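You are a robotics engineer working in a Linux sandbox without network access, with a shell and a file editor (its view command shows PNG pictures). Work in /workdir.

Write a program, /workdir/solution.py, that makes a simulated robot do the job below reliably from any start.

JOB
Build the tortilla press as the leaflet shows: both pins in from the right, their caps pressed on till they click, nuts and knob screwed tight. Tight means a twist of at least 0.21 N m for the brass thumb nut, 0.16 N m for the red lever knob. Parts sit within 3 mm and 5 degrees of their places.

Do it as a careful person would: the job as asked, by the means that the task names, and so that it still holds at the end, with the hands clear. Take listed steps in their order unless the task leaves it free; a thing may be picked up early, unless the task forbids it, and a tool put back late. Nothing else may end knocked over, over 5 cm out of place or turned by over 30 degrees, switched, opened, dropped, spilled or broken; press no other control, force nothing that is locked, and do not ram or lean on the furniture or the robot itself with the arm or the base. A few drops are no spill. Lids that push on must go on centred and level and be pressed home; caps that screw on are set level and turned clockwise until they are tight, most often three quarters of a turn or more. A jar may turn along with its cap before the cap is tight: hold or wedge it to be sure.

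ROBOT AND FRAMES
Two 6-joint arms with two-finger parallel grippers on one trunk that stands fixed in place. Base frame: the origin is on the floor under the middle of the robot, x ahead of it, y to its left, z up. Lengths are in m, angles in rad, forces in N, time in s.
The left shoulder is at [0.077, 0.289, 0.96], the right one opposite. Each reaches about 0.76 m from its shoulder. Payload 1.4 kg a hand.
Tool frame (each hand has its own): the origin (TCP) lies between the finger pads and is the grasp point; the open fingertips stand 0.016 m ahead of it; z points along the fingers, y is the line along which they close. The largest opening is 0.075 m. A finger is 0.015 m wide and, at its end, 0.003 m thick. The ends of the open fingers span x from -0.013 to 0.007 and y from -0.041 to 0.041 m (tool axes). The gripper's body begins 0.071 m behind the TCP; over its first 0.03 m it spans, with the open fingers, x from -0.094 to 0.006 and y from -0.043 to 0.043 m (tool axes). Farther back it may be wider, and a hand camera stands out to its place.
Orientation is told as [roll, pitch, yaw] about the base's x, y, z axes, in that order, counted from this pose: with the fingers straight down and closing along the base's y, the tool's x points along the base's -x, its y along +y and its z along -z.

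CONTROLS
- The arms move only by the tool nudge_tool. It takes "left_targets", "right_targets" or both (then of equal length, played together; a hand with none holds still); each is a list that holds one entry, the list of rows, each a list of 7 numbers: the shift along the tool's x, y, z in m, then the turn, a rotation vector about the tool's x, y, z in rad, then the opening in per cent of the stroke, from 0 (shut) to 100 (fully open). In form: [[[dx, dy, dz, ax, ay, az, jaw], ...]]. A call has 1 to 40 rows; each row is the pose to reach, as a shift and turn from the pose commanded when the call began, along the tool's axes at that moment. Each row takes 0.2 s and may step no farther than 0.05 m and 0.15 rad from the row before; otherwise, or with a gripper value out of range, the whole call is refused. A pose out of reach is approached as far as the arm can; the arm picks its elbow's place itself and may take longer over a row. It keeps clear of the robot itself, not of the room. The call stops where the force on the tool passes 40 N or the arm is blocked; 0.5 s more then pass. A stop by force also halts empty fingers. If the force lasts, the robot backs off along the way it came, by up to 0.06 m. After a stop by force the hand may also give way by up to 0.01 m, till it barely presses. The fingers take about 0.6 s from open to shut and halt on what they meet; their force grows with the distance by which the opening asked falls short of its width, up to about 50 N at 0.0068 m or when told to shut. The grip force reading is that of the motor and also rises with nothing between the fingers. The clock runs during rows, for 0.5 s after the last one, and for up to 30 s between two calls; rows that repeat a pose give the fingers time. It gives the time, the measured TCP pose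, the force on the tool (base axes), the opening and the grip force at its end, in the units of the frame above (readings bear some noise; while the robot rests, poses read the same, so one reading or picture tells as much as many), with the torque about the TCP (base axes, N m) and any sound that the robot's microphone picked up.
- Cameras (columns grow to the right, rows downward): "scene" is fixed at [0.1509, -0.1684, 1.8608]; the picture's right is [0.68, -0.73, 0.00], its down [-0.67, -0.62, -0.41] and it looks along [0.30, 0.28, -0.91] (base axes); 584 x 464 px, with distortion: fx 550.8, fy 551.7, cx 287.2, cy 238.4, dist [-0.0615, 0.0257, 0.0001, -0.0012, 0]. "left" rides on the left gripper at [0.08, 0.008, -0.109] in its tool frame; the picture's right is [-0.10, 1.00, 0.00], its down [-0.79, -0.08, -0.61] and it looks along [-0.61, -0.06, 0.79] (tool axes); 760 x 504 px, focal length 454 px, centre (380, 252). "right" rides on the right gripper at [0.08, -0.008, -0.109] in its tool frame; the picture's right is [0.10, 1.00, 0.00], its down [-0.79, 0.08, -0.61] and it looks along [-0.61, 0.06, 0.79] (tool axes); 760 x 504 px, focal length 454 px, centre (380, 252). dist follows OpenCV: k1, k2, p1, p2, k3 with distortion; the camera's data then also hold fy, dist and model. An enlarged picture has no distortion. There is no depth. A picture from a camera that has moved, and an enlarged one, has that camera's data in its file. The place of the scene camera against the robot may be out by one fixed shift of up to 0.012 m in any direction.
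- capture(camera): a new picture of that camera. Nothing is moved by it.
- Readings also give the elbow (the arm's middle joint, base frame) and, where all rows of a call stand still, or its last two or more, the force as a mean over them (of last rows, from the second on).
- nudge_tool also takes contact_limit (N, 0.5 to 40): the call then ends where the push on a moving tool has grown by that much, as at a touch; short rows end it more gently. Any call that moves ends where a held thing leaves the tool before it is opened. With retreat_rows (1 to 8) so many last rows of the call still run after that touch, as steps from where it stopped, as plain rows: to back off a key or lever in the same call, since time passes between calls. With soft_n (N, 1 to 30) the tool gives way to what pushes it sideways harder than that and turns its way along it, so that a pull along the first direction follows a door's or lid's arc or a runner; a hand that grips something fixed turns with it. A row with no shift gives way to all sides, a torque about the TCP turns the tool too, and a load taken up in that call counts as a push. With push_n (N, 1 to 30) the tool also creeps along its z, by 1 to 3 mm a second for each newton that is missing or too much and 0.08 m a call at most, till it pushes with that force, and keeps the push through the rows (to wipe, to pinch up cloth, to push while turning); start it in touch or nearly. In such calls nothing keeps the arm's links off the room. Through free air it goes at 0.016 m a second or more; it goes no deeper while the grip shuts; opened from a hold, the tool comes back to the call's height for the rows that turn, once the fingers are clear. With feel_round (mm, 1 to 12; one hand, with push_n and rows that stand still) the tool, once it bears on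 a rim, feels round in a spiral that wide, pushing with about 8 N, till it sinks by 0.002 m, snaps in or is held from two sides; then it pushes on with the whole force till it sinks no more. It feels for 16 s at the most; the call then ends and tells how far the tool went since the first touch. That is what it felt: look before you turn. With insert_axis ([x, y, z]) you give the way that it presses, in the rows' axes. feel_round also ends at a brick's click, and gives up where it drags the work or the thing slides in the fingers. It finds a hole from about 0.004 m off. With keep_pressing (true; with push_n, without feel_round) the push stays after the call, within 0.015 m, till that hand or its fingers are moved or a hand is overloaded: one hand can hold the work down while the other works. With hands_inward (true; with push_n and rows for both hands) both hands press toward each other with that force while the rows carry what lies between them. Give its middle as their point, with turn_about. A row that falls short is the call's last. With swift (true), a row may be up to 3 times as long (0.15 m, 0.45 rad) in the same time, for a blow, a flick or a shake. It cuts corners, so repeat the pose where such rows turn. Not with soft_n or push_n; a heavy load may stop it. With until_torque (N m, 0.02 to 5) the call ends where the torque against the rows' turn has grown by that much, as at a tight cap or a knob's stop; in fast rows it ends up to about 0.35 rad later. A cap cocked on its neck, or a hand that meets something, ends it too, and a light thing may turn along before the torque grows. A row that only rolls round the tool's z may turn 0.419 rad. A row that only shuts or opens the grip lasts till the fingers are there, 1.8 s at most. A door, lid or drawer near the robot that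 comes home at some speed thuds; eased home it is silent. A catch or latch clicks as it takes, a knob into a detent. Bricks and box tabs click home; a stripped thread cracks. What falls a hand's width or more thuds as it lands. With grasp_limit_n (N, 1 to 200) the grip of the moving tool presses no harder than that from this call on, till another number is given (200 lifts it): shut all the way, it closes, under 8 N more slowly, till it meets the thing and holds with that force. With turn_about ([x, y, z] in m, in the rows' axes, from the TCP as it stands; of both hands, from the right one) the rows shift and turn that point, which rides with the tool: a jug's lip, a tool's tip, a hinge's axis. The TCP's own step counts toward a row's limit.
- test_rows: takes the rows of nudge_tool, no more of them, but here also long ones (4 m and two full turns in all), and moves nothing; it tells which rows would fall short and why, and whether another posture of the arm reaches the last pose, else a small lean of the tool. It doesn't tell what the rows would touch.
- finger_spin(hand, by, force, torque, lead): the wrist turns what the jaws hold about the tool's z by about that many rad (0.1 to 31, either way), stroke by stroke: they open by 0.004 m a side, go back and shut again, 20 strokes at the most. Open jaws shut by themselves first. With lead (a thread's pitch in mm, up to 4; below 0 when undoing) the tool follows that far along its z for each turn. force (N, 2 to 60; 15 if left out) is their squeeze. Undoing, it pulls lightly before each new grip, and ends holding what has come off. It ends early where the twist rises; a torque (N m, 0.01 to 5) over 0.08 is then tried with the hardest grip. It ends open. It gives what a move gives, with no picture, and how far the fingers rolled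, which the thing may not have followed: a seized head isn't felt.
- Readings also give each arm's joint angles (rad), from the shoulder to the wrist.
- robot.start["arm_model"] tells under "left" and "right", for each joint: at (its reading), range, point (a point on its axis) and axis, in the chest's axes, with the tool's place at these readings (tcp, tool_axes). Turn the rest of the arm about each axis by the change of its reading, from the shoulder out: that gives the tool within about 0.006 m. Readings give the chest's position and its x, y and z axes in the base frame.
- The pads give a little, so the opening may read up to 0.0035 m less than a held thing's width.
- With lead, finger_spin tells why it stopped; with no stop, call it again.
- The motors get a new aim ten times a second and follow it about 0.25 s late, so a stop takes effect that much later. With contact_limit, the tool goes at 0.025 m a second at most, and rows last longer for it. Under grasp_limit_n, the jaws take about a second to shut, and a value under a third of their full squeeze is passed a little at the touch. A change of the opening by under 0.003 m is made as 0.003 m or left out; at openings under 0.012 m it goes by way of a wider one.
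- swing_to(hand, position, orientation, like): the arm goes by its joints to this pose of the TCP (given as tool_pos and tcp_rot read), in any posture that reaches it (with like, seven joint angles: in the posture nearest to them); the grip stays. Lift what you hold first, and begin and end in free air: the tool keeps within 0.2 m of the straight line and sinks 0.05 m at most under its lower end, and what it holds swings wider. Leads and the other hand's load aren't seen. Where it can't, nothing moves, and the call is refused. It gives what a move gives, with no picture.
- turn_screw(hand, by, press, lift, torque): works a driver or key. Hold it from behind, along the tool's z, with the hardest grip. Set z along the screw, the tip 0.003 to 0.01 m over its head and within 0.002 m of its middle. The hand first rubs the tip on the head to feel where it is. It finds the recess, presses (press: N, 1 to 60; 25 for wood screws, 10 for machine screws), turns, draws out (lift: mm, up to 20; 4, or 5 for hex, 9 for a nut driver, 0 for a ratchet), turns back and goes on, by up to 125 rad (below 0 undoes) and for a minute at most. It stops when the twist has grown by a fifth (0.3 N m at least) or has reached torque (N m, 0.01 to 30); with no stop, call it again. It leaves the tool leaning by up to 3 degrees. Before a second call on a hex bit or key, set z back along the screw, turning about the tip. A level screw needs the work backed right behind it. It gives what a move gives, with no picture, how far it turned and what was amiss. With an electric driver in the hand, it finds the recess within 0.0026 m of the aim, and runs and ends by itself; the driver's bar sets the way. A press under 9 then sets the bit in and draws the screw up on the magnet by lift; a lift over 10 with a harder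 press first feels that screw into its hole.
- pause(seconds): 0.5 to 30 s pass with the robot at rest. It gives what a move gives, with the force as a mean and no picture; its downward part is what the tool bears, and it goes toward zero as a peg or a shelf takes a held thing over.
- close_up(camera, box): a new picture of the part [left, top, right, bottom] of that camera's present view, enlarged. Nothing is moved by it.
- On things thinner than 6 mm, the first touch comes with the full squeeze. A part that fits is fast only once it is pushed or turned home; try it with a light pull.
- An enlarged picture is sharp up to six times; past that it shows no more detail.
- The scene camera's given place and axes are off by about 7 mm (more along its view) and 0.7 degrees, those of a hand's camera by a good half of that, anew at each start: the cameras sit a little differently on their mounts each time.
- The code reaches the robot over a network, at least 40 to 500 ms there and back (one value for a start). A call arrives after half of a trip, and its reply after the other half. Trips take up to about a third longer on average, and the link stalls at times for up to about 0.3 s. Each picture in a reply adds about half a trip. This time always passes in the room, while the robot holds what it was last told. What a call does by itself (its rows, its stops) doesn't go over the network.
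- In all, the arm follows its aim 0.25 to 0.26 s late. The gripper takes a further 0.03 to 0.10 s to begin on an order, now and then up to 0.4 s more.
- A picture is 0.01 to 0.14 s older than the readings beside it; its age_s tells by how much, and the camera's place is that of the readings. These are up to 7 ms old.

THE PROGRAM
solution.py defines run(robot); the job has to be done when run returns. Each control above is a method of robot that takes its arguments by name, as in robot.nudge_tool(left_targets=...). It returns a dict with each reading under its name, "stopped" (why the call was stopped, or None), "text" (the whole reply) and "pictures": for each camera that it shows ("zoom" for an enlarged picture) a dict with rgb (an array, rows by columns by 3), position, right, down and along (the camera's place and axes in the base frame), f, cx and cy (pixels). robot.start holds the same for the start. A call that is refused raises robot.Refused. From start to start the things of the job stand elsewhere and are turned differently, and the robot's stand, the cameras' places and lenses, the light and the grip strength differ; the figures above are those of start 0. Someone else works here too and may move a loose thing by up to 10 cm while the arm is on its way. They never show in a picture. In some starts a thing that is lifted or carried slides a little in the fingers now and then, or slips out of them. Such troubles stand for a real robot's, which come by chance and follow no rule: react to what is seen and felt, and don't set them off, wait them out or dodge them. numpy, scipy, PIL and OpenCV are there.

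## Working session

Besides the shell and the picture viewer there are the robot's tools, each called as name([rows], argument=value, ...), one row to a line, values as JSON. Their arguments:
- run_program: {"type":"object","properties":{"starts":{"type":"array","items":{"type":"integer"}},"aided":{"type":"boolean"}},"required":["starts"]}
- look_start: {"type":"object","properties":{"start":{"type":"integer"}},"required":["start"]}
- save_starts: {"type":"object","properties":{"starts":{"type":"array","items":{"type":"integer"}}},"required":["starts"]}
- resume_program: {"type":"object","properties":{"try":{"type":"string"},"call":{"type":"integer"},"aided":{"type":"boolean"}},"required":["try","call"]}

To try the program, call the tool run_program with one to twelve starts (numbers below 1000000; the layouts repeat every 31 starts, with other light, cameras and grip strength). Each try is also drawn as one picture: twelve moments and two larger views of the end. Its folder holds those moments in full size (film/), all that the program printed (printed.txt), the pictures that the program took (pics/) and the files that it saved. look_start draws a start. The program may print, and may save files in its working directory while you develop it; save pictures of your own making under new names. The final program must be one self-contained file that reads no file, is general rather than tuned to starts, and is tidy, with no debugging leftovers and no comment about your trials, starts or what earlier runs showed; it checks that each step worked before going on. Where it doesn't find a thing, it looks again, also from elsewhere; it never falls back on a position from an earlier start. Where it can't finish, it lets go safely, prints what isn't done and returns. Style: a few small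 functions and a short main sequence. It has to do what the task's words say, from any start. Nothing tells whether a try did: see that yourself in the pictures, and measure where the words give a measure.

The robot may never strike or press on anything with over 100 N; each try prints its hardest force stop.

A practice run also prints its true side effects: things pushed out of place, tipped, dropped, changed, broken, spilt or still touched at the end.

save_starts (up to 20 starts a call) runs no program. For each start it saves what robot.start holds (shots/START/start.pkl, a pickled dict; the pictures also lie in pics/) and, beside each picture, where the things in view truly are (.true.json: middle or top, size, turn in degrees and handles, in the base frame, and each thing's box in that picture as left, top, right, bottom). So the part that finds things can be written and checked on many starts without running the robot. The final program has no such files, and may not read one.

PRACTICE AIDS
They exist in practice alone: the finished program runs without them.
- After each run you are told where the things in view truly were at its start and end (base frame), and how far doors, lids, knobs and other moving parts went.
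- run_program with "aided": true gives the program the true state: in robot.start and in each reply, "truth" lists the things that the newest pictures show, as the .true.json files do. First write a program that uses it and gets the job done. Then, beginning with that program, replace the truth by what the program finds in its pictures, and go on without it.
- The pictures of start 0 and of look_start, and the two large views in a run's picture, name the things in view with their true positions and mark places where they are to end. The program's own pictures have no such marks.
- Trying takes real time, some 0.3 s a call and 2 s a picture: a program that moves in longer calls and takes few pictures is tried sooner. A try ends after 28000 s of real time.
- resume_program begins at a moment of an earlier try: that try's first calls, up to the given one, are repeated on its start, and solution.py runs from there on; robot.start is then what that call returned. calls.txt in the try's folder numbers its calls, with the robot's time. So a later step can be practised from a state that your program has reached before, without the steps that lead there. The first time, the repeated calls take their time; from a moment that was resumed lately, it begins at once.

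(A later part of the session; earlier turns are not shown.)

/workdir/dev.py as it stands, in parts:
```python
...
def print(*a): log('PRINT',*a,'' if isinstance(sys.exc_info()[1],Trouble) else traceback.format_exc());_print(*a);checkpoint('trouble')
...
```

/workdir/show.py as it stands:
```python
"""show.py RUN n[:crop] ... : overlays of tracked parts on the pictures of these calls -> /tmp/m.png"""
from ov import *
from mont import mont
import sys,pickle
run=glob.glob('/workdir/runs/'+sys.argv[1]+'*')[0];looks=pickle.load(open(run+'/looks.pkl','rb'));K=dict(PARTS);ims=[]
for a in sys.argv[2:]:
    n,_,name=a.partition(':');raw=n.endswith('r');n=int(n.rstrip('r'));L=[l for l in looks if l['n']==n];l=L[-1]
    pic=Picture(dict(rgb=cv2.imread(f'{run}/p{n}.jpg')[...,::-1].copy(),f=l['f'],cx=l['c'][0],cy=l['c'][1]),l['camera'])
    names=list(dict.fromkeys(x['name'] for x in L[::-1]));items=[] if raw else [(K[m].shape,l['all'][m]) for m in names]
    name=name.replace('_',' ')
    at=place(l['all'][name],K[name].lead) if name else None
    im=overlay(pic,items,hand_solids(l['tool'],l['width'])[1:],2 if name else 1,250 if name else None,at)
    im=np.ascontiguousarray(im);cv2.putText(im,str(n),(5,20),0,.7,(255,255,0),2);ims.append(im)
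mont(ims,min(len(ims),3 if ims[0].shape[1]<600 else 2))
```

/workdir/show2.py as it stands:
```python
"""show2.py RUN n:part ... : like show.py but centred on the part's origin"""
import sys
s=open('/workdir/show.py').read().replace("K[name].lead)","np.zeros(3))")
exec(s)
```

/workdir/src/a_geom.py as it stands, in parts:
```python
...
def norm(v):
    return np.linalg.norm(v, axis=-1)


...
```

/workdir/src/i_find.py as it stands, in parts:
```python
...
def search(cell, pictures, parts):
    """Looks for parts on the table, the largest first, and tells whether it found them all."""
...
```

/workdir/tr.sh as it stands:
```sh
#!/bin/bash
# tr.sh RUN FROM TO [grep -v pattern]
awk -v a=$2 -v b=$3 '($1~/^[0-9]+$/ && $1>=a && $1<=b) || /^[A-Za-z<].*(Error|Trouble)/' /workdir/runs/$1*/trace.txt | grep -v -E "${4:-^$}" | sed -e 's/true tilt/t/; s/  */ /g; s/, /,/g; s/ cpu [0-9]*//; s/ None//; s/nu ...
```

View /tmp/m.png

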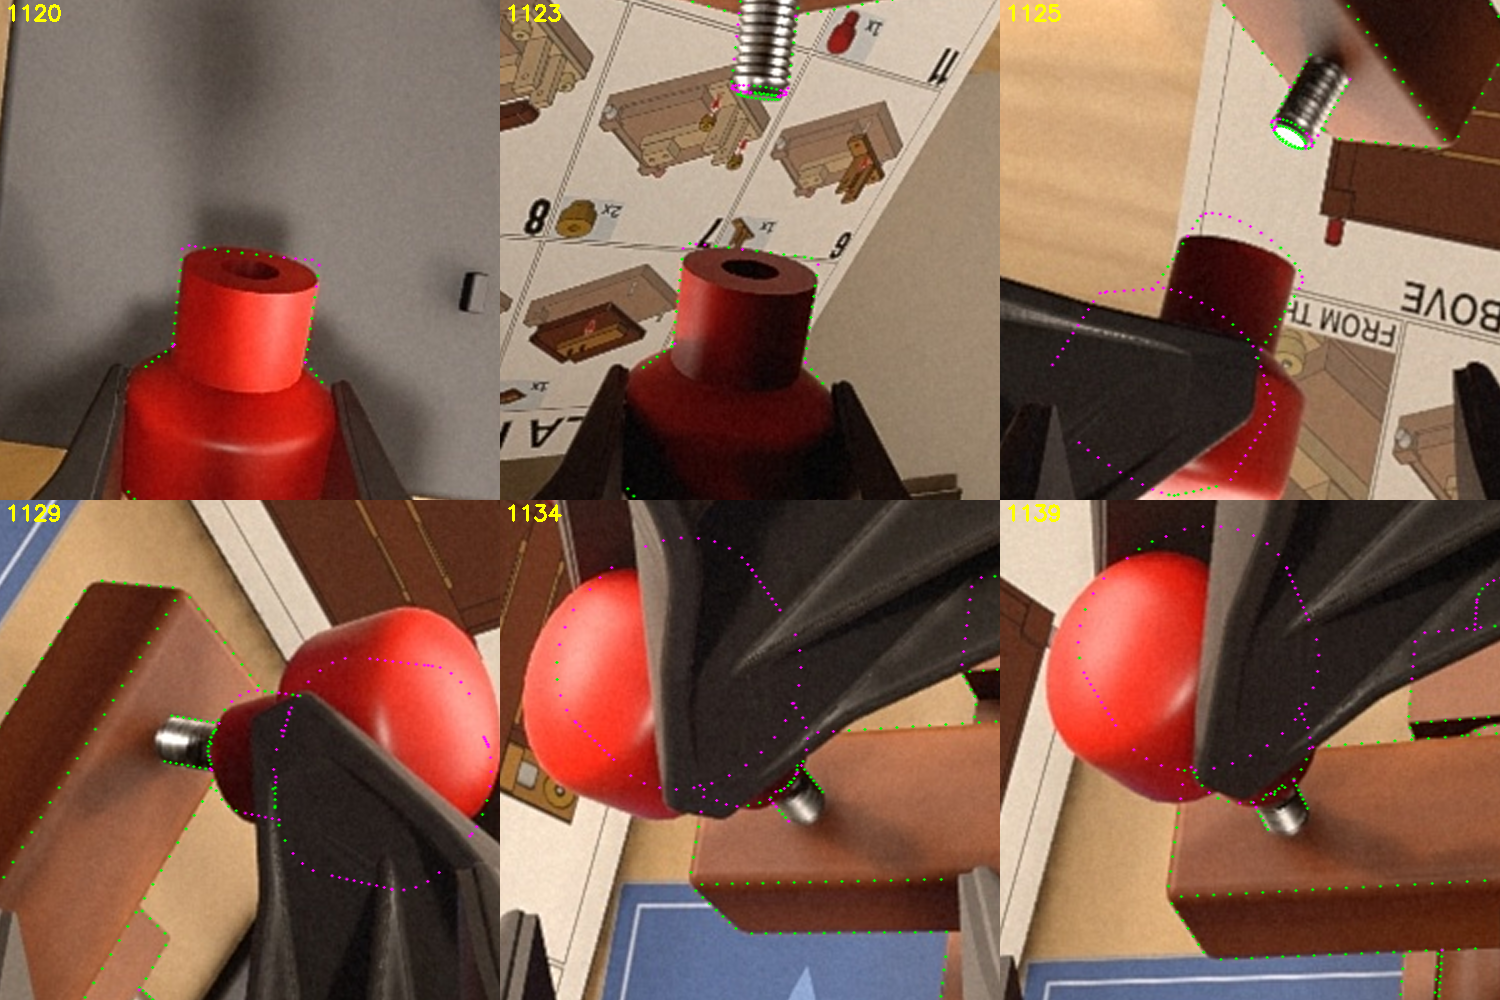

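```bash
cd /workdir && W=150 ./tr.sh 033_start16 168 290 'see [lr] (base|plate)|park|plan_fetch|make_room' | head -190
```

```text
 168 368.0 . r 2 w17.7 g55.9 F[-0.1,0.6,0.1] T[0.03,0.03,0.04] 
 169 368.9 . r 2 w17.7 g55.7 F[1.6,0.1,0.2] T[0.09,0.03,0.03] 
 170 369.9 . r 2 w17.7 g56.3 F[-0.7,-0.2,0.1] T[0.01,0.02,0.04] 
 171 370.9 . r 2 w17.7 g55.9 F[-0.7,-0.6,-0.3] T[-0.04,0.02,-0.01] 
 172 371.9 . r 2 w17.7 g56.5 F[-0.8,-0.8,-0.1] T[-0.04,0.01,0.02] 
 173 372.8 . r 2 w17.7 g55.6 F[-1.6,-0.8,-1.0] T[-0.03,0.01,0.05] 
 174 373.8 . r 2 w17.7 g55.7 F[-1.2,-0.2,-0.6] T[0.03,0.04,-0.02] 
 175 374.8 . r 2 w17.7 g55.9 F[-0.6,-0.6,-0.3] T[-0.02,0.04,0.01] 
 176 375.7 . r 2 w17.7 g55.9 F[1.6,-0.7,-0.9] T[0.0,-0.01,-0.01] 
 177 376.7 . r 2 w17.7 g56.2 F[0.7,-2.1,-0.4] T[-0.03,0.02,0.01] 
 178 377.7 . r 2 w17.7 g55.7 F[-1.3,0.0,-0.4] T[-0.03,-0.01,0.0] 
 179 378.6 . r 2 w17.7 g56.2 F[-1.7,-0.3,-1.4] T[-0.1,-0.01,-0.02] 
 180 379.6 . r 2 w17.7 g56.3 F[1.0,-0.4,-0.4] T[0.01,0.03,0.0] 
 181 380.6 . r 2 w17.7 g55.8 F[-0.4,-0.8,-1.8] T[-0.07,-0.01,0.02] 
 182 381.8 . r 2 w17.7 g55.7 F[1.3,-2.2,-0.4] T[0.08,0.0,0.09] 
 183 382.8 . r 2 w17.7 g55.6 F[-0.5,-0.2,-0.7] T[-0.1,-0.02,-0.04] 
 184 383.7 . r 2 w17.7 g56.3 F[-0.5,-0.5,-1.3] T[-0.08,0.0,-0.01] 
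 185 384.7 . r 2 w17.7 g55.9 F[1.5,-1.1,-1.0] T[0.01,-0.01,0.02] 
 186 385.6 . r 2 w17.7 g55.8 F[-0.2,-0.9,-1.2] T[-0.05,0.01,-0.02] 
 187 386.6 . r 2 w17.7 g55.8 F[-1.0,-1.9,-1.1] T[-0.02,-0.01,0.01] 
 188 387.6 . r 2 w17.7 g55.5 F[0.9,0.4,-0.5] T[-0.12,0.01,-0.06] 
 189 388.6 . r 2 w17.7 g55.6 F[-0.7,-1.4,-0.5] T[-0.02,-0.03,-0.06] 
 190 389.5 . r 2 w17.7 g56.0 F[-1.1,-0.6,-1.0] T[-0.14,0.0,-0.02] 
 191 390.5 . r 2 w17.7 g56.0 F[1.5,-2.2,-1.4] T[-0.03,0.01,-0.06] 
 192 391.5 . r 2 w17.7 g56.4 F[-1.6,-1.7,-1.2] T[-0.04,0.0,-0.04] 
 193 392.4 . r 2 w17.7 g55.6 F[1.8,-0.9,-1.1] T[-0.01,-0.01,-0.03] 
 194 393.4 . r 2 w17.7 g55.7 F[1.4,-1.4,-0.4] T[-0.09,0.02,-0.04] 
 195 394.4 . r 2 w17.7 g55.5 F[-1.8,-1.1,-0.4] T[-0.03,-0.01,0.05] 
 196 395.4 . r 2 w17.7 g56.5 F[-0.3,0.1,-1.8] T[-0.13,-0.03,-0.06] 
 197 396.3 . r 2 w17.7 g56.3 F[1.9,-0.2,-0.6] T[-0.05,0.02,-0.01] 
 198 397.3 . r 2 w17.7 g55.5 F[-1.9,0.2,0.1] T[-0.1,-0.03,0.0] 
 199 398.3 . r 2 w17.7 g56.4 F[0.9,0.0,-2.0] T[-0.09,-0.04,-0.02] 
 199 398.3 < drive True offset [ 0.9 -0.5 0.2] turn [-0.1 -0.5 -0.1]
 199 398.3 > let_go right base
 200 399.2 . r 2 w17.7 g55.8 F[2.4,1.4,-2.9] T[0.06,0.0,-0.03] 
 201 400.6 . r 4 w34.8 g0.1 F[1.6,-0.05,-0.7] T[-0.02,-0.01,0.0] 
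 202 402.2 . r 5 w34.8 g0.0 F[1.1,0.6,-0.6] T[0.04,-0.01,-0.03] 
 202 402.2 < fit_pin offset [2.0 0.1 1.8] turn [-0.0 -1.0 -0.1]
 202 402.2 > verify seat of long pin
 202 402.2 > inspect long pin
 203 408.9 . r 30 w34.8 g0.1 F[1.06,-0.39,0.55] T[0.01,-0.02,0.0] 
 204 417.0 . l 33 w56.5 g0.1 F[-2.04,0.66,0.05] T[0.0,-0.03,0.03] 
 205 417.0 see l long pin n68 sh0.72 m0.59 [ 0.4 -1.2 2.2] [0.1 0.3 0.0] 
 206 425.6 . l 32 w56.5 g0.0 F[0.27,-0.16,-0.19] T[-0.01,0.02,-0.03] 
 207 425.6 see l long pin n54 sh0.75 m0.53 [ 6.6 -1.1 1.3] [ 0.3 3.4 -0.0] 
 207 425.6 < inspect True
 207 425.6 < verify TROUBLE the long pin is not home
 207 425.6 PRINT long pin: the long pin is not home 
 207 425.6 == checkpoint trouble
 207 425.6 > free_hands seat of long pin
 207 425.6 < free_hands offset [-1.8 -0.2 5.0] turn [ 0.4 1.7 -0.0]
 207 425.6 > locate base
 207 425.6 > inspect base
 208 431.7 . l 20 w56.5 g0.1 F[0.1,-0.03,-0.34] T[-0.02,0.04,0.03] 
 210 438.3 . l 24 w56.5 g0.0 F[-0.82,1.47,-0.05] T[0.0,0.02,-0.02] 
 211 438.3 < inspect True
 211 438.3 > locate long pin
 211 438.3 > inspect long pin
 212 445.8 . l 28 w56.5 g0.1 F[-0.68,-0.17,-0.12] T[-0.04,-0.04,0.03] 
 213 445.8 see l long pin n84 sh0.78 m0.53 [-1.4 -0.2 -0.2] [ 0.2 -0.7 0.0] 
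 214 451.5 . l 19 w56.5 g0.1 F[1.09,-0.49,-0.09] T[0.0,0.02,-0.02] 
 215 451.5 see l long pin n79 sh0.78 m0.56 [-0.8 0.9 -0.0] [-0.3 -0.4 0.0] 
 215 451.5 < inspect True
 215 451.5 > fit_pin seat of long pin
 215 451.5 > regrasp seat of long pin [right]
 215 451.5 > take_hold right long pin
 216 459.4 . l 30 w56.5 g0.0 F[0.76,0.55,0.66] T[0.02,0.01,0.03] 
 217 466.3 . r 31 w34.8 g0.0 F[-1.66,0.01,0.33] T[0.01,0.01,0.01] 
 218 466.3 see r long pin n45 sh0.74 m0.67 [ 0.6 0.8 -10.6] [ 0.1 -0.1 0.0] 
 219 468.1 . r 3 w34.8 g0.0 F[-1.4,-1.2,1.7] T[0.02,-0.01,0.02] 
 220 469.0 . r 2 w34.8 g0.0 F[-1.8,-0.7,0.3] T[-0.01,0.02,0.01] 
 220 469.0 settled 1.2
 221 469.0 see r long pin n47 sh0.71 m0.72 [-0.1 -0.1 -1.1] [-0.1 0.1 0.0] 
 222 470.5 . r 2 w34.8 g0.0 F[-1.9,-0.3,0.5] T[0.01,0.01,-0.02] 
 222 470.5 settled 0.8
 223 471.9 . r 4 w17.7 g56.6 F[-2.17,-0.7,0.26] T[-0.07,-0.03,0.15] 
 223 471.9 < regrasp right offset [ 0.3 1.2 -3.3] turn [ 0.5 0.8 -0.0]
 224 471.9 see r long pin n20 sh0.75 m0.71 [-1.0 -0.2 -0.4] [ 0.1 0.4 -0.0] 
 224 471.9 > drive right seat of long pin
 224 471.9 < drive True offset [ 0.4 1.8 -3.7] turn [0.7 0.7 0.2]
 224 471.9 > let_go right base
 225 473.4 . r 2 w17.7 g56.0 F[-2.0,-0.8,2.7] T[-0.12,0.02,0.08] 
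 226 474.9 . r 4 w34.8 g0.1 F[-1.46,-0.47,0.55] T[-0.01,0.03,0.01] 
 227 476.5 . r 5 w34.8 g0.1 F[2.2,0.3,-0.5] T[0.0,-0.02,-0.05] 
 227 476.5 < fit_pin offset [ 0.8 1.6 -3.5] turn [0.7 0.7 0.2]
 227 476.5 > verify seat of long pin
 227 476.5 > inspect long pin
 228 483.4 . r 31 w34.8 g0.1 F[0.68,-0.33,0.14] T[-0.02,-0.04,0.0] 
 229 491.2 . l 31 w56.5 g0.2 F[0.43,-0.07,0.23] T[0.03,-0.02,0.01] 
 230 491.2 see l long pin n74 sh0.78 m0.57 [ 4.7 -1.6 10.9] [-1.0 2.2 -0.0] 
 231 502.8 . l 40 w56.5 g0.0 F[-0.2,-0.2,0.3] T[-0.01,0.02,-0.03] 
 232 505.8 . l 12 w56.5 g0.1 F[-0.89,2.12,0.22] T[-0.02,0.03,0.0] 
 233 505.8 see l long pin n70 sh0.77 m0.49 [-1.3 0.6 -1.2] [-0.2 -1.0 -0.0] 
 233 505.8 < inspect True
 233 505.8 < verify TROUBLE the long pin is not home
 233 505.8 PRINT long pin: the long pin is not home 
 233 505.8 == checkpoint trouble
 233 505.8 > free_hands seat of long pin
 233 505.8 < free_hands offset [-0.3 -3.5 4.8] turn [-0.7 0.7 0.0]
 233 505.8 > locate base
 233 505.8 > inspect base
 234 512.5 . l 23 w56.5 g0.0 F[0.81,-1.13,0.49] T[-0.02,-0.01,-0.01] 
 236 521.1 . l 33 w56.5 g0.0 F[-0.14,2.18,0.4] T[0.03,-0.01,0.01] 
 237 521.1 < inspect True
 237 521.1 > locate long pin
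 237 521.1 > inspect long pin
 238 526.4 . l 17 w56.5 g0.0 F[-0.6,0.86,-0.41] T[0.01,-0.01,-0.03] 
 239 526.4 see l long pin n85 sh0.73 m0.51 [2.0 0.2 0.3] [ 0.3 0.4 -0.0] 
 240 533.8 . l 28 w56.5 g0.0 F[-2.48,-0.39,0.4] T[0.02,0.02,-0.01] 
 241 533.8 see l long pin n57 sh0.73 m0.71 [-0.1 1.0 -1.0] [ 0.8 -0.7 0.0] 
 241 533.8 < inspect True
 241 533.8 > fit_pin seat of long pin
 241 533.8 > regrasp seat of long pin [right]
 241 533.8 > take_hold right long pin
 242 542.2 . l 31 w56.5 g0.1 F[0.45,0.24,0.57] T[0.03,0.01,0.0] 
 243 549.1 . r 31 w34.8 g0.1 F[0.09,0.29,0.07] T[0.0,0.02,-0.01] 
 244 549.1 see r long pin n67 sh0.74 m0.62 [-2.7 0.6 -0.7] [-0.2 -0.8 0.0] 
 245 550.9 . r 3 w34.8 g0.0 F[-2.2,-1.1,1.2] T[-0.02,0.0,0.0] 
 246 551.9 . r 2 w34.8 g0.0 F[0.4,0.1,-0.3] T[0.0,-0.03,0.01] 
 246 551.9 settled 1.3
 247 551.9 see r long pin n67 sh0.68 m0.58 [ 0.0 0.3 -0.2] [-0.1 0.0 0.0] 
 248 553.4 . r 2 w34.8 g0.1 F[-2.2,-1.6,0.1] T[0.01,-0.03,0.01] 
 249 554.4 . r 2 w34.8 g0.0 F[1.1,0.9,0.4] T[-0.01,0.05,0.04] 
 250 555.3 . r 2 w34.8 g0.1 F[-0.3,0.4,-0.4] T[-0.03,0.01,-0.02] 
 251 556.3 . r 2 w34.8 g0.1 F[0.3,-0.4,-0.3] T[0.01,0.0,0.0] 
 251 556.3 settled 1.1
 252 557.7 . r 4 w17.7 g55.8 F[0.86,0.29,0.26] T[-0.07,-0.02,0.0] 
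 252 557.7 < regrasp right offset [ 0.9 -1.0 4.5] turn [-0.1 -0.4 -0.0]
 253 557.7 see r long pin n32 sh0.62 m0.59 [-0.7 0.3 0.1] [ 0.2 2.9 -0.0] 
 253 557.7 > drive right seat of long pin
 253 557.7 < drive True offset [-8.2 -0.1 -4.0] turn [0.1 2.9 0.6]
 253 557.7 > let_go right base
 254 559.2 . r 2 w17.7 g56.3 F[-0.4,-0.5,-1.2] T[-0.06,-0.01,0.1] 
 255 560.6 . r 4 w34.8 g0.0 F[-0.28,0.01,-0.15] T[-0.01,-0.01,0.0] 
 256 562.1 . r 5 w34.8 g0.0 F[1.6,0.7,-1.0] T[0.04,0.02,-0.03] 
 256 562.1 < fit_pin offset [-8.3 0.1 -4.3] turn [0.1 2.8 0.5]
 256 562.1 > verify seat of long pin
 256 562.1 > inspect long pin
 257 569.1 . r 31 w34.8 g0.2 F[0.33,-0.3,-0.62] T[-0.01,-0.03,0.02] 
 258 576.7 . l 30 w56.5 g0.0 F[0.01,0.24,0.12] T[0.01,0.0,-0.04] 
 259 576.7 see l long pin n79 sh0.77 m0.60 [-4.1 -1.0 8.8] [ 0.3 -4.6 0.0] 
 260 586.0 . l 36 w56.5 g0.0 F[-1.23,0.07,0.22] T[0.01,0.0,0.03] 
 261 586.0 see l long pin n60 sh0.69 m0.63 [ 2.2 -0.2 -0.8] [ 0.2 -0.8 -0.0] 
 261 586.0 < inspect True
 261 586.0 < verify TROUBLE the long pin is not home
 261 586.0 PRINT long pin: the long pin is not home 
 261 586.0 == checkpoint trouble
 261 586.0 > free_hands seat of long pin
 261 586.0 < free_hands offset [1.3 0.3 4.5] turn [ 0.5 -0.6 0.0]
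 261 586.0 > locate base
 261 586.0 > inspect base
 262 592.9 . l 24 w56.5 g0.0 F[0.92,0.11,-0.03] T[0.01,0.0,0.02] 
 264 601.3 . l 32 w56.5 g0.1 F[-0.27,1.77,0.13] T[-0.03,0.0,-0.03] 
 265 601.3 < inspect True
 265 601.3 > locate long pin
 265 601.3 > inspect long pin
 266 607.7 . l 23 w56.5 g0.0 F[0.08,0.07,0.42] T[-0.02,-0.01,0.01] 
 267 607.7 see l long pin n81 sh0.71 m0.56 [ 3.0 -0.3 0.8] [-0.1 0.7 0.0] 
 268 617.8 . l 40 w56.5 g0.2 F[0.6,0.1,0.4] T[0.0,0.0,-0.03] 
 269 619.4 . l 5 w56.5 g0.0 F[-0.17,0.28,0.53] T[-0.02,0.0,-0.05] 
 270 619.4 see l long pin n67 sh0.78 m0.57 [ 0.6 -0.6 0.5] [ 0.1 0.2 -0.0] 
 270 619.4 < inspect True
 270 619.4 > fit_pin seat of long pin
 270 619.4 > regrasp seat of long pin [right]
 270 619.4 > take_hold right long pin
 271 629.1 . l 39 w56.5 g0.0 F[0.75,0.7,0.85] T[0.02,0.01,0.02] 
 272 636.2 . r 32 w34.8 g0.1 F[-1.68,-0.35,0.32] T[-0.01,0.03,-0.04] 
 273 636.2 see r long pin n65 sh0.68 m0.69 [-0.4 0.4 0.2] [-0.1 -0.2 -0.0] 
 274 637.9 . r 3 w34.8 g0.1 F[-1.9,0.2,0.6] T[0.03,-0.01,0.05] 
 275 638.9 . r 2 w34.8 g0.0 F[-1.2,-0.1,0.4] T[-0.05,-0.03,-0.03] 
 275 638.9 settled 1.3
 276 638.9 see r long pin n64 sh0.71 m0.63 [0.0 0.6 0.5] [-0.1 -0.1 0.0] 
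 277 640.4 . r 2 w34.8 g0.1 F[-0.9,-0.6,0.4] T[0.03,-0.01,0.05] 
 278 641.4 . r 2 w34.8 g0.1 F[1.7,0.2,-1.0] T[-0.01,0.01,0.0] 
 279 642.4 . r 2 w34.8 g0.1 F[0.4,-0.2,-1.0] T[0.01,0.0,0.02] 
 280 643.3 . r 2 w34.8 g0.1 F[-0.4,0.0,0.1] T[0.03,-0.04,0.03] 
 280 643.3 settled 1.8
 281 644.7 . r 4 w17.7 g55.7 F[-1.12,-0.36,0.12] T[-0.04,0.01,0.03] 
 281 644.7 < regrasp right offset [1.3 0.1 4.7] turn [ 0.3 -0.5 0.0]
 282 644.7 see r long pin n26 sh0.71 m0.52 [0.0 0.1 0.0] [-0.1 0.0 0.0] 
 282 644.7 > drive right seat of long pin
 283 646.2 . r 2 w17.7 g55.6 F[-0.5,-0.9,-0.7] T[-0.03,0.0,0.0] 
 283 646.2 < drive True offset [ 2.0 -0.5 0.5] turn [ 0.1 -0.6 -0.0]
 283 646.2 > let_go right base
 284 647.2 . r 2 w17.7 g56.0 F[1.4,0.3,0.0] T[-0.05,0.04,-0.01] 
 285 648.5 . r 4 w34.8 g0.0 F[-1.22,-0.19,0.28] T[-0.02,-0.06,0.01] 
 286 650.1 . r 5 w34.8 g0.1 F[1.0,0.4,0.0] T[0.02,-0.02,-0.03] 
 286 650.1 < fit_pin offset [2.8 0.1 1.0] turn [ 0.2 -0.8 -0.1]
 286 650.1 > verify seat of long pin
 286 650.1 > inspect long pin
```

```bash
cd /workdir && W=150 ./tr.sh 033_start16 158 283 ' \. |park|plan_fetch|make_room|inspect|settled' | grep -E '^ *(1[56][0-9]|21[5-9]|22[0-4]|24[1-9]|25[0-3]|27[3-9]|28)' ; OMP_NUM_THREADS=1 python show2.py 033_start16 218:long_pin 221:long_pin 224:long_pin 247:long_pin 253:long_pin 259:long_pin
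```

```text
 158 358.6 see r base n362 sh0.74 m0.55 [-0.6 -0.5 0.2] [0.0 0.0 0.2] 
 158 358.6 see r plate n227 sh0.78 m0.55 [ 0.7 -0.8 0.2] [ 0.0 -0.1 -0.1] 
 158 358.6 see r long pin n146 sh0.75 m0.51 [ 1.0 -1.0 0.9] [ 0.5 0.8 -0.0] 
 160 360.1 see r base n312 sh0.69 m0.55 [-0.4 0.5 -0.8] [-0.0 0.0 0.2] 
 160 360.1 see r plate n146 sh0.76 m0.56 [-0.2 0.5 0.1] [0.0 0.1 0.0] 
 160 360.1 see r long pin n124 sh0.74 m0.52 [-0.3 -0.1 0.8] [0.0 0.0 0.0] 
 165 365.7 < regrasp right offset [-0.6 -0.6 85.5] turn [ 0.1 0.7 -0.0]
 166 365.7 see r base n240 sh0.67 m0.54 [-0.0 0.0 -0.2] [0.1 0.0 0.2] 
 166 365.7 see r plate n107 sh0.75 m0.59 [ 1.5 -0.7 0.5] [-0.0 0.0 -0.1] 
 166 365.7 see r long pin n28 sh0.70 m0.54 [-1.1 0.0 0.9] [ 0.0 -0.4 0.0] 
 166 365.7 > drive right seat of long pin
 215 451.5 see l base n301 sh0.77 m0.62 [-0.9 -1.2 0.9] [-0.1 -0.0 -0.2] 
 215 451.5 see l long pin n79 sh0.78 m0.56 [-0.8 0.9 -0.0] [-0.3 -0.4 0.0] 
 215 451.5 > fit_pin seat of long pin
 215 451.5 > regrasp seat of long pin [right]
 215 451.5 > take_hold right long pin
 218 466.3 see r base n314 sh0.68 m0.45 [-0.6 -0.7 -0.2] [-0.0 0.1 -0.2] 
 218 466.3 see r plate n262 sh0.74 m0.53 [1.4 0.6 0.1] [ 0.2 -0.1 -0.2] 
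 218 466.3 see r long pin n45 sh0.74 m0.67 [ 0.6 0.8 -10.6] [ 0.1 -0.1 0.0] 
 221 469.0 see r base n169 sh0.68 m0.39 [ 0.1 -0.8 -0.7] [-0.0 -0.0 -0.1] 
 221 469.0 see r plate n173 sh0.71 m0.48 [0.4 1.2 0.2] [-0.1 0.1 -0.1] 
 221 469.0 see r long pin n47 sh0.71 m0.72 [-0.1 -0.1 -1.1] [-0.1 0.1 0.0] 
 223 471.9 < regrasp right offset [ 0.3 1.2 -3.3] turn [ 0.5 0.8 -0.0]
 224 471.9 see r base n127 sh0.63 m0.41 [ 0.6 -1.1 -0.7] [-0.1 -0.2 -0.0] 
 224 471.9 see r plate n86 sh0.68 m0.53 [ 0.2 -0.2 0.6] [ 0.0 0.1 -0.0] 
 224 471.9 see r long pin n20 sh0.75 m0.71 [-1.0 -0.2 -0.4] [ 0.1 0.4 -0.0] 
 224 471.9 > drive right seat of long pin
 224 471.9 < drive True offset [ 0.4 1.8 -3.7] turn [0.7 0.7 0.2]
 224 471.9 > let_go right base
 241 533.8 see l base n446 sh0.65 m0.48 [ 0.5 2.3 -0.5] [ 0.2 -0.0 0.1] 
 241 533.8 see l long pin n57 sh0.73 m0.71 [-0.1 1.0 -1.0] [ 0.8 -0.7 0.0] 
 241 533.8 > fit_pin seat of long pin
 241 533.8 > regrasp seat of long pin [right]
 241 533.8 > take_hold right long pin
 244 549.1 see r base n267 sh0.69 m0.48 [-0.8 -0.8 -0.1] [-0.2 -0.0 0.1] 
 244 549.1 see r plate n380 sh0.72 m0.44 [ 0.2 1.5 -0.4] [ 0.1 0.1 -0.0] 
 244 549.1 see r long pin n67 sh0.74 m0.62 [-2.7 0.6 -0.7] [-0.2 -0.8 0.0] 
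 247 551.9 see r base n207 sh0.62 m0.45 [-0.0 -0.5 0.3] [-0.1 -0.0 -0.0] 
 247 551.9 see r plate n295 sh0.67 m0.43 [ 0.1 1.1 -0.2] [ 0.1 0.1 -0.1] 
 247 551.9 see r long pin n67 sh0.68 m0.58 [ 0.0 0.3 -0.2] [-0.1 0.0 0.0] 
 252 557.7 < regrasp right offset [ 0.9 -1.0 4.5] turn [-0.1 -0.4 -0.0]
 253 557.7 see r base n148 sh0.61 m0.47 [ 0.7 -1.2 0.9] [-0.1 0.1 -0.3] 
 253 557.7 see r plate n91 sh0.59 m0.52 [ -0.3 -10.3 1.6] [-0.3 -0.0 -0.2] 
 253 557.7 see r long pin n32 sh0.62 m0.59 [-0.7 0.3 0.1] [ 0.2 2.9 -0.0] 
 253 557.7 > drive right seat of long pin
 253 557.7 < drive True offset [-8.2 -0.1 -4.0] turn [0.1 2.9 0.6]
 253 557.7 > let_go right base
 273 636.2 see r base n301 sh0.69 m0.47 [0.1 1.9 0.1] [ 0.1 -0.0 0.0] 
 273 636.2 see r plate n266 sh0.73 m0.54 [-0.4 2.0 -0.7] [ 0.2 0.0 -0.2] 
 273 636.2 see r long pin n65 sh0.68 m0.69 [-0.4 0.4 0.2] [-0.1 -0.2 -0.0] 
 276 638.9 see r base n173 sh0.69 m0.43 [ 1.3 -1.9 -0.6] [ 0.0 -0.1 -0.3] 
 276 638.9 see r plate n174 sh0.73 m0.48 [0.4 1.1 0.4] [-0.1 0.0 0.0] 
 276 638.9 see r long pin n64 sh0.71 m0.63 [0.0 0.6 0.5] [-0.1 -0.1 0.0] 
 281 644.7 < regrasp right offset [1.3 0.1 4.7] turn [ 0.3 -0.5 0.0]
 282 644.7 see r base n133 sh0.67 m0.38 [0.0 0.4 0.7] [ 0.1 -0.0 0.0] 
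 282 644.7 see r plate n95 sh0.70 m0.51 [0.1 0.5 0.6] [-0.1 0.1 -0.1] 
 282 644.7 see r long pin n26 sh0.71 m0.52 [0.0 0.1 0.0] [-0.1 0.0 0.0] 
 282 644.7 > drive right seat of long pin
 283 646.2 < drive True offset [ 2.0 -0.5 0.5] turn [ 0.1 -0.6 -0.0]
 283 646.2 > let_go right base
```

View /tmp/m.png

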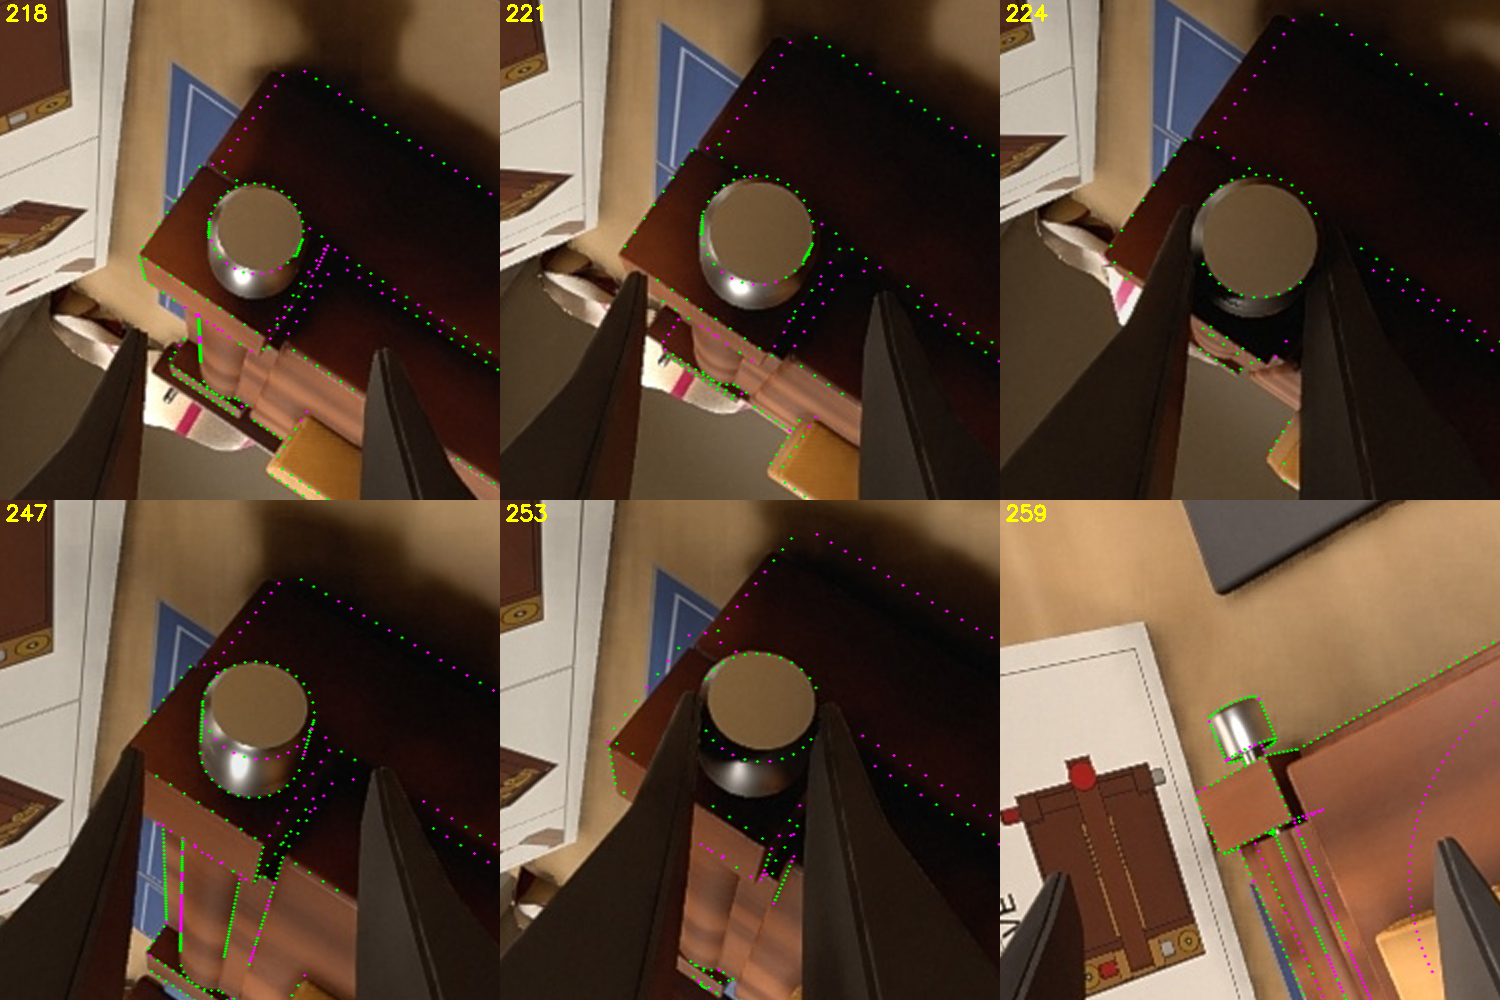

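```bash
cd /workdir && cat > t_.py <<'E'
import glob,re,numpy as np
for run in sorted(glob.glob('runs/033_*')+glob.glob('runs/030_*')):
    built=['base'];cur=None;out=[];prev=None
    for line in open(run+'/trace.txt'):
        m=re.search(r'> do_step seat of (.*)',line)
        if m:
            if cur: built.append(cur)
            cur=m[1].strip()
        m=re.search(r'^ *(\d+) .*see (\w) (.*) n(\d+) sh([\d.]+) m([-\d.]+) \[([^]]*)\] \[([^]]*)\]',line)
        if m and cur and (m[3] in built):
            c=np.array(m[7].split(),float);t=np.array(m[8].split(),float)
            if np.linalg.norm(c)>4.5: out.append(f'{m[1]}:{m[3]} n{m[4]} m{m[6][1:]} {c.round().astype(int).tolist()}')
    print(run[5:],' | '.join(out))
E
python t_.py
```

```text
030_start62 23:base n443 m.60 [-5, -4, -3] | 887:plate n144 m.65 [2, 4, 2]
030_start63 23:base n229 m.58 [8, 4, -7] | 25:base n184 m.59 [-1, -1, 4] | 99:base n212 m.65 [-2, -5, -1] | 333:base n238 m.42 [4, 8, -8]
030_start64 25:base n561 m.54 [0, 4, -2] | 44:base n212 m.59 [3, 4, 1] | 1445:lever n179 m.54 [0, -5, 0]
030_start65 23:base n308 m.68 [-5, 0, -7] | 66:base n109 m.60 [1, 4, 1] | 102:base n139 m.60 [6, 0, -2] | 106:base n196 m.59 [2, 5, 3] | 719:base n110 m.60 [-4, 2, 0] | 761:fork n232 m.60 [3, -4, 1] | 917:base n253 m.55 [2, -4, -1] | 1055:base n65 m.49 [3, -3, -3] | 1176:base n24 m.72 [4, 0, 2]
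030_start67 43:base n163 m.54 [-2, -6, -2]
030_start68 23:base n451 m.48 [-2, -5, 2] | 25:base n127 m.64 [1, 4, 3] | 40:base n158 m.61 [-5, 8, 6] | 72:base n162 m.60 [4, 0, 4]
030_start69 223:base n52 m.40 [-1, -3, -5] | 927:base n95 m.55 [17, 8, 0] | 931:base n105 m.41 [-13, -4, -2] | 945:base n82 m.64 [-7, -3, 0] | 947:plate n115 m.58 [-6, -3, -4] | 953:base n115 m.57 [-5, 5, 1] | 953:fork n333 m.58 [0, -6, 1] | 1224:base n22 m.60 [3, 4, -2]
030_start70 25:base n629 m.59 [4, 1, -4] | 67:base n308 m.55 [-4, -2, 7] | 103:base n137 m.55 [-3, -2, 3] | 459:base n278 m.57 [3, -3, 2]
030_start72 25:base n540 m.58 [-2, -3, -5] | 968:base n218 m.60 [-4, 3, 3] | 1275:lever n80 m.66 [-1, 8, -1] | 1290:lever n182 m.74 [1, -4, 2]
030_start75 23:base n421 m.65 [-3, -1, -7] | 71:base n116 m.66 [5, 3, 5] | 1544:lever n99 m.70 [0, 6, 1]
030_start76 1244:lever n99 m.73 [1, 5, 1]
030_start77 23:base n149 m.58 [-3, -8, -2] | 38:base n103 m.55 [3, 3, 4] | 1027:base n99 m.61 [-3, 6, -1]
033_start16 24:base n177 m.65 [-3, -2, -6] | 253:plate n91 m.52 [0, -10, 2] | 259:base n138 m.60 [0, 7, -1] | 1017:base n112 m.61 [-3, 5, -1] | 1017:plate n99 m.53 [3, -4, 1] | 1224:base n186 m.60 [0, 5, 1] | 1627:base n42 m.64 [-2, 1, -5]
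033_start17 1025:base n26 m.59 [4, -6, 0] | 1353:lever n77 m.76 [-1, 6, 0]
033_start18 1224:base n59 m.53 [-2, -4, 2] | 1466:lever n131 m.76 [0, 5, 0]
033_start19 196:base n60 m.38 [-1, -3, -4] | 697:base n150 m.69 [-2, 5, 1] | 925:base n86 m.41 [0, 6, -6]
033_start20 42:base n142 m.55 [1, -5, 0] | 76:base n139 m.65 [-5, 2, -2] | 704:base n31 m.61 [2, 2, 4]
033_start21 27:base n265 m.73 [2, -7, 0] | 29:base n804 m.58 [2, -9, 5] | 80:base n539 m.55 [3, -3, -5]
033_start22 23:base n599 m.63 [-4, -1, -5] | 86:base n39 m.70 [3, 0, 4] | 902:base n42 m.50 [0, -5, 4] | 1385:lever n95 m.70 [1, 5, 0]
033_start23 23:base n377 m.65 [-6, 6, -11] | 61:base n86 m.62 [-1, 5, -5] | 1017:base n245 m.52 [-2, 4, -6] | 1029:base n234 m.42 [4, 2, -2] | 1031:base n42 m.45 [-6, -6, 2] | 1045:base n96 m.62 [-5, 2, 0] | 1443:lever n52 m.62 [0, 5, 0]
033_start24 38:base n81 m.63 [-4, -1, -5] | 449:base n180 m.54 [-1, 4, 3] | 858:base n205 m.57 [-1, 3, -4] | 965:base n49 m.68 [3, 1, 4]
033_start25 103:base n81 m.69 [4, 0, 3] | 131:base n73 m.66 [-1, 2, 4] | 1281:base n391 m.51 [4, 3, 0] | 1419:base n183 m.42 [4, 3, 0]
033_start26 79:base n29 m.78 [-2, 3, 5] | 85:base n126 m.46 [4, 0, 4] | 2301:base n237 m.59 [-2, 4, -4] | 2414:base n58 m.45 [-2, -3, -5]
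033_start27 27:base n252 m.68 [4, 0, -2] | 34:base n197 m.68 [4, -3, 1] | 42:base n380 m.54 [-1, 2, 5] | 911:base n183 m.59 [4, -1, 2] | 1077:base n345 m.58 [2, -4, 1]
```

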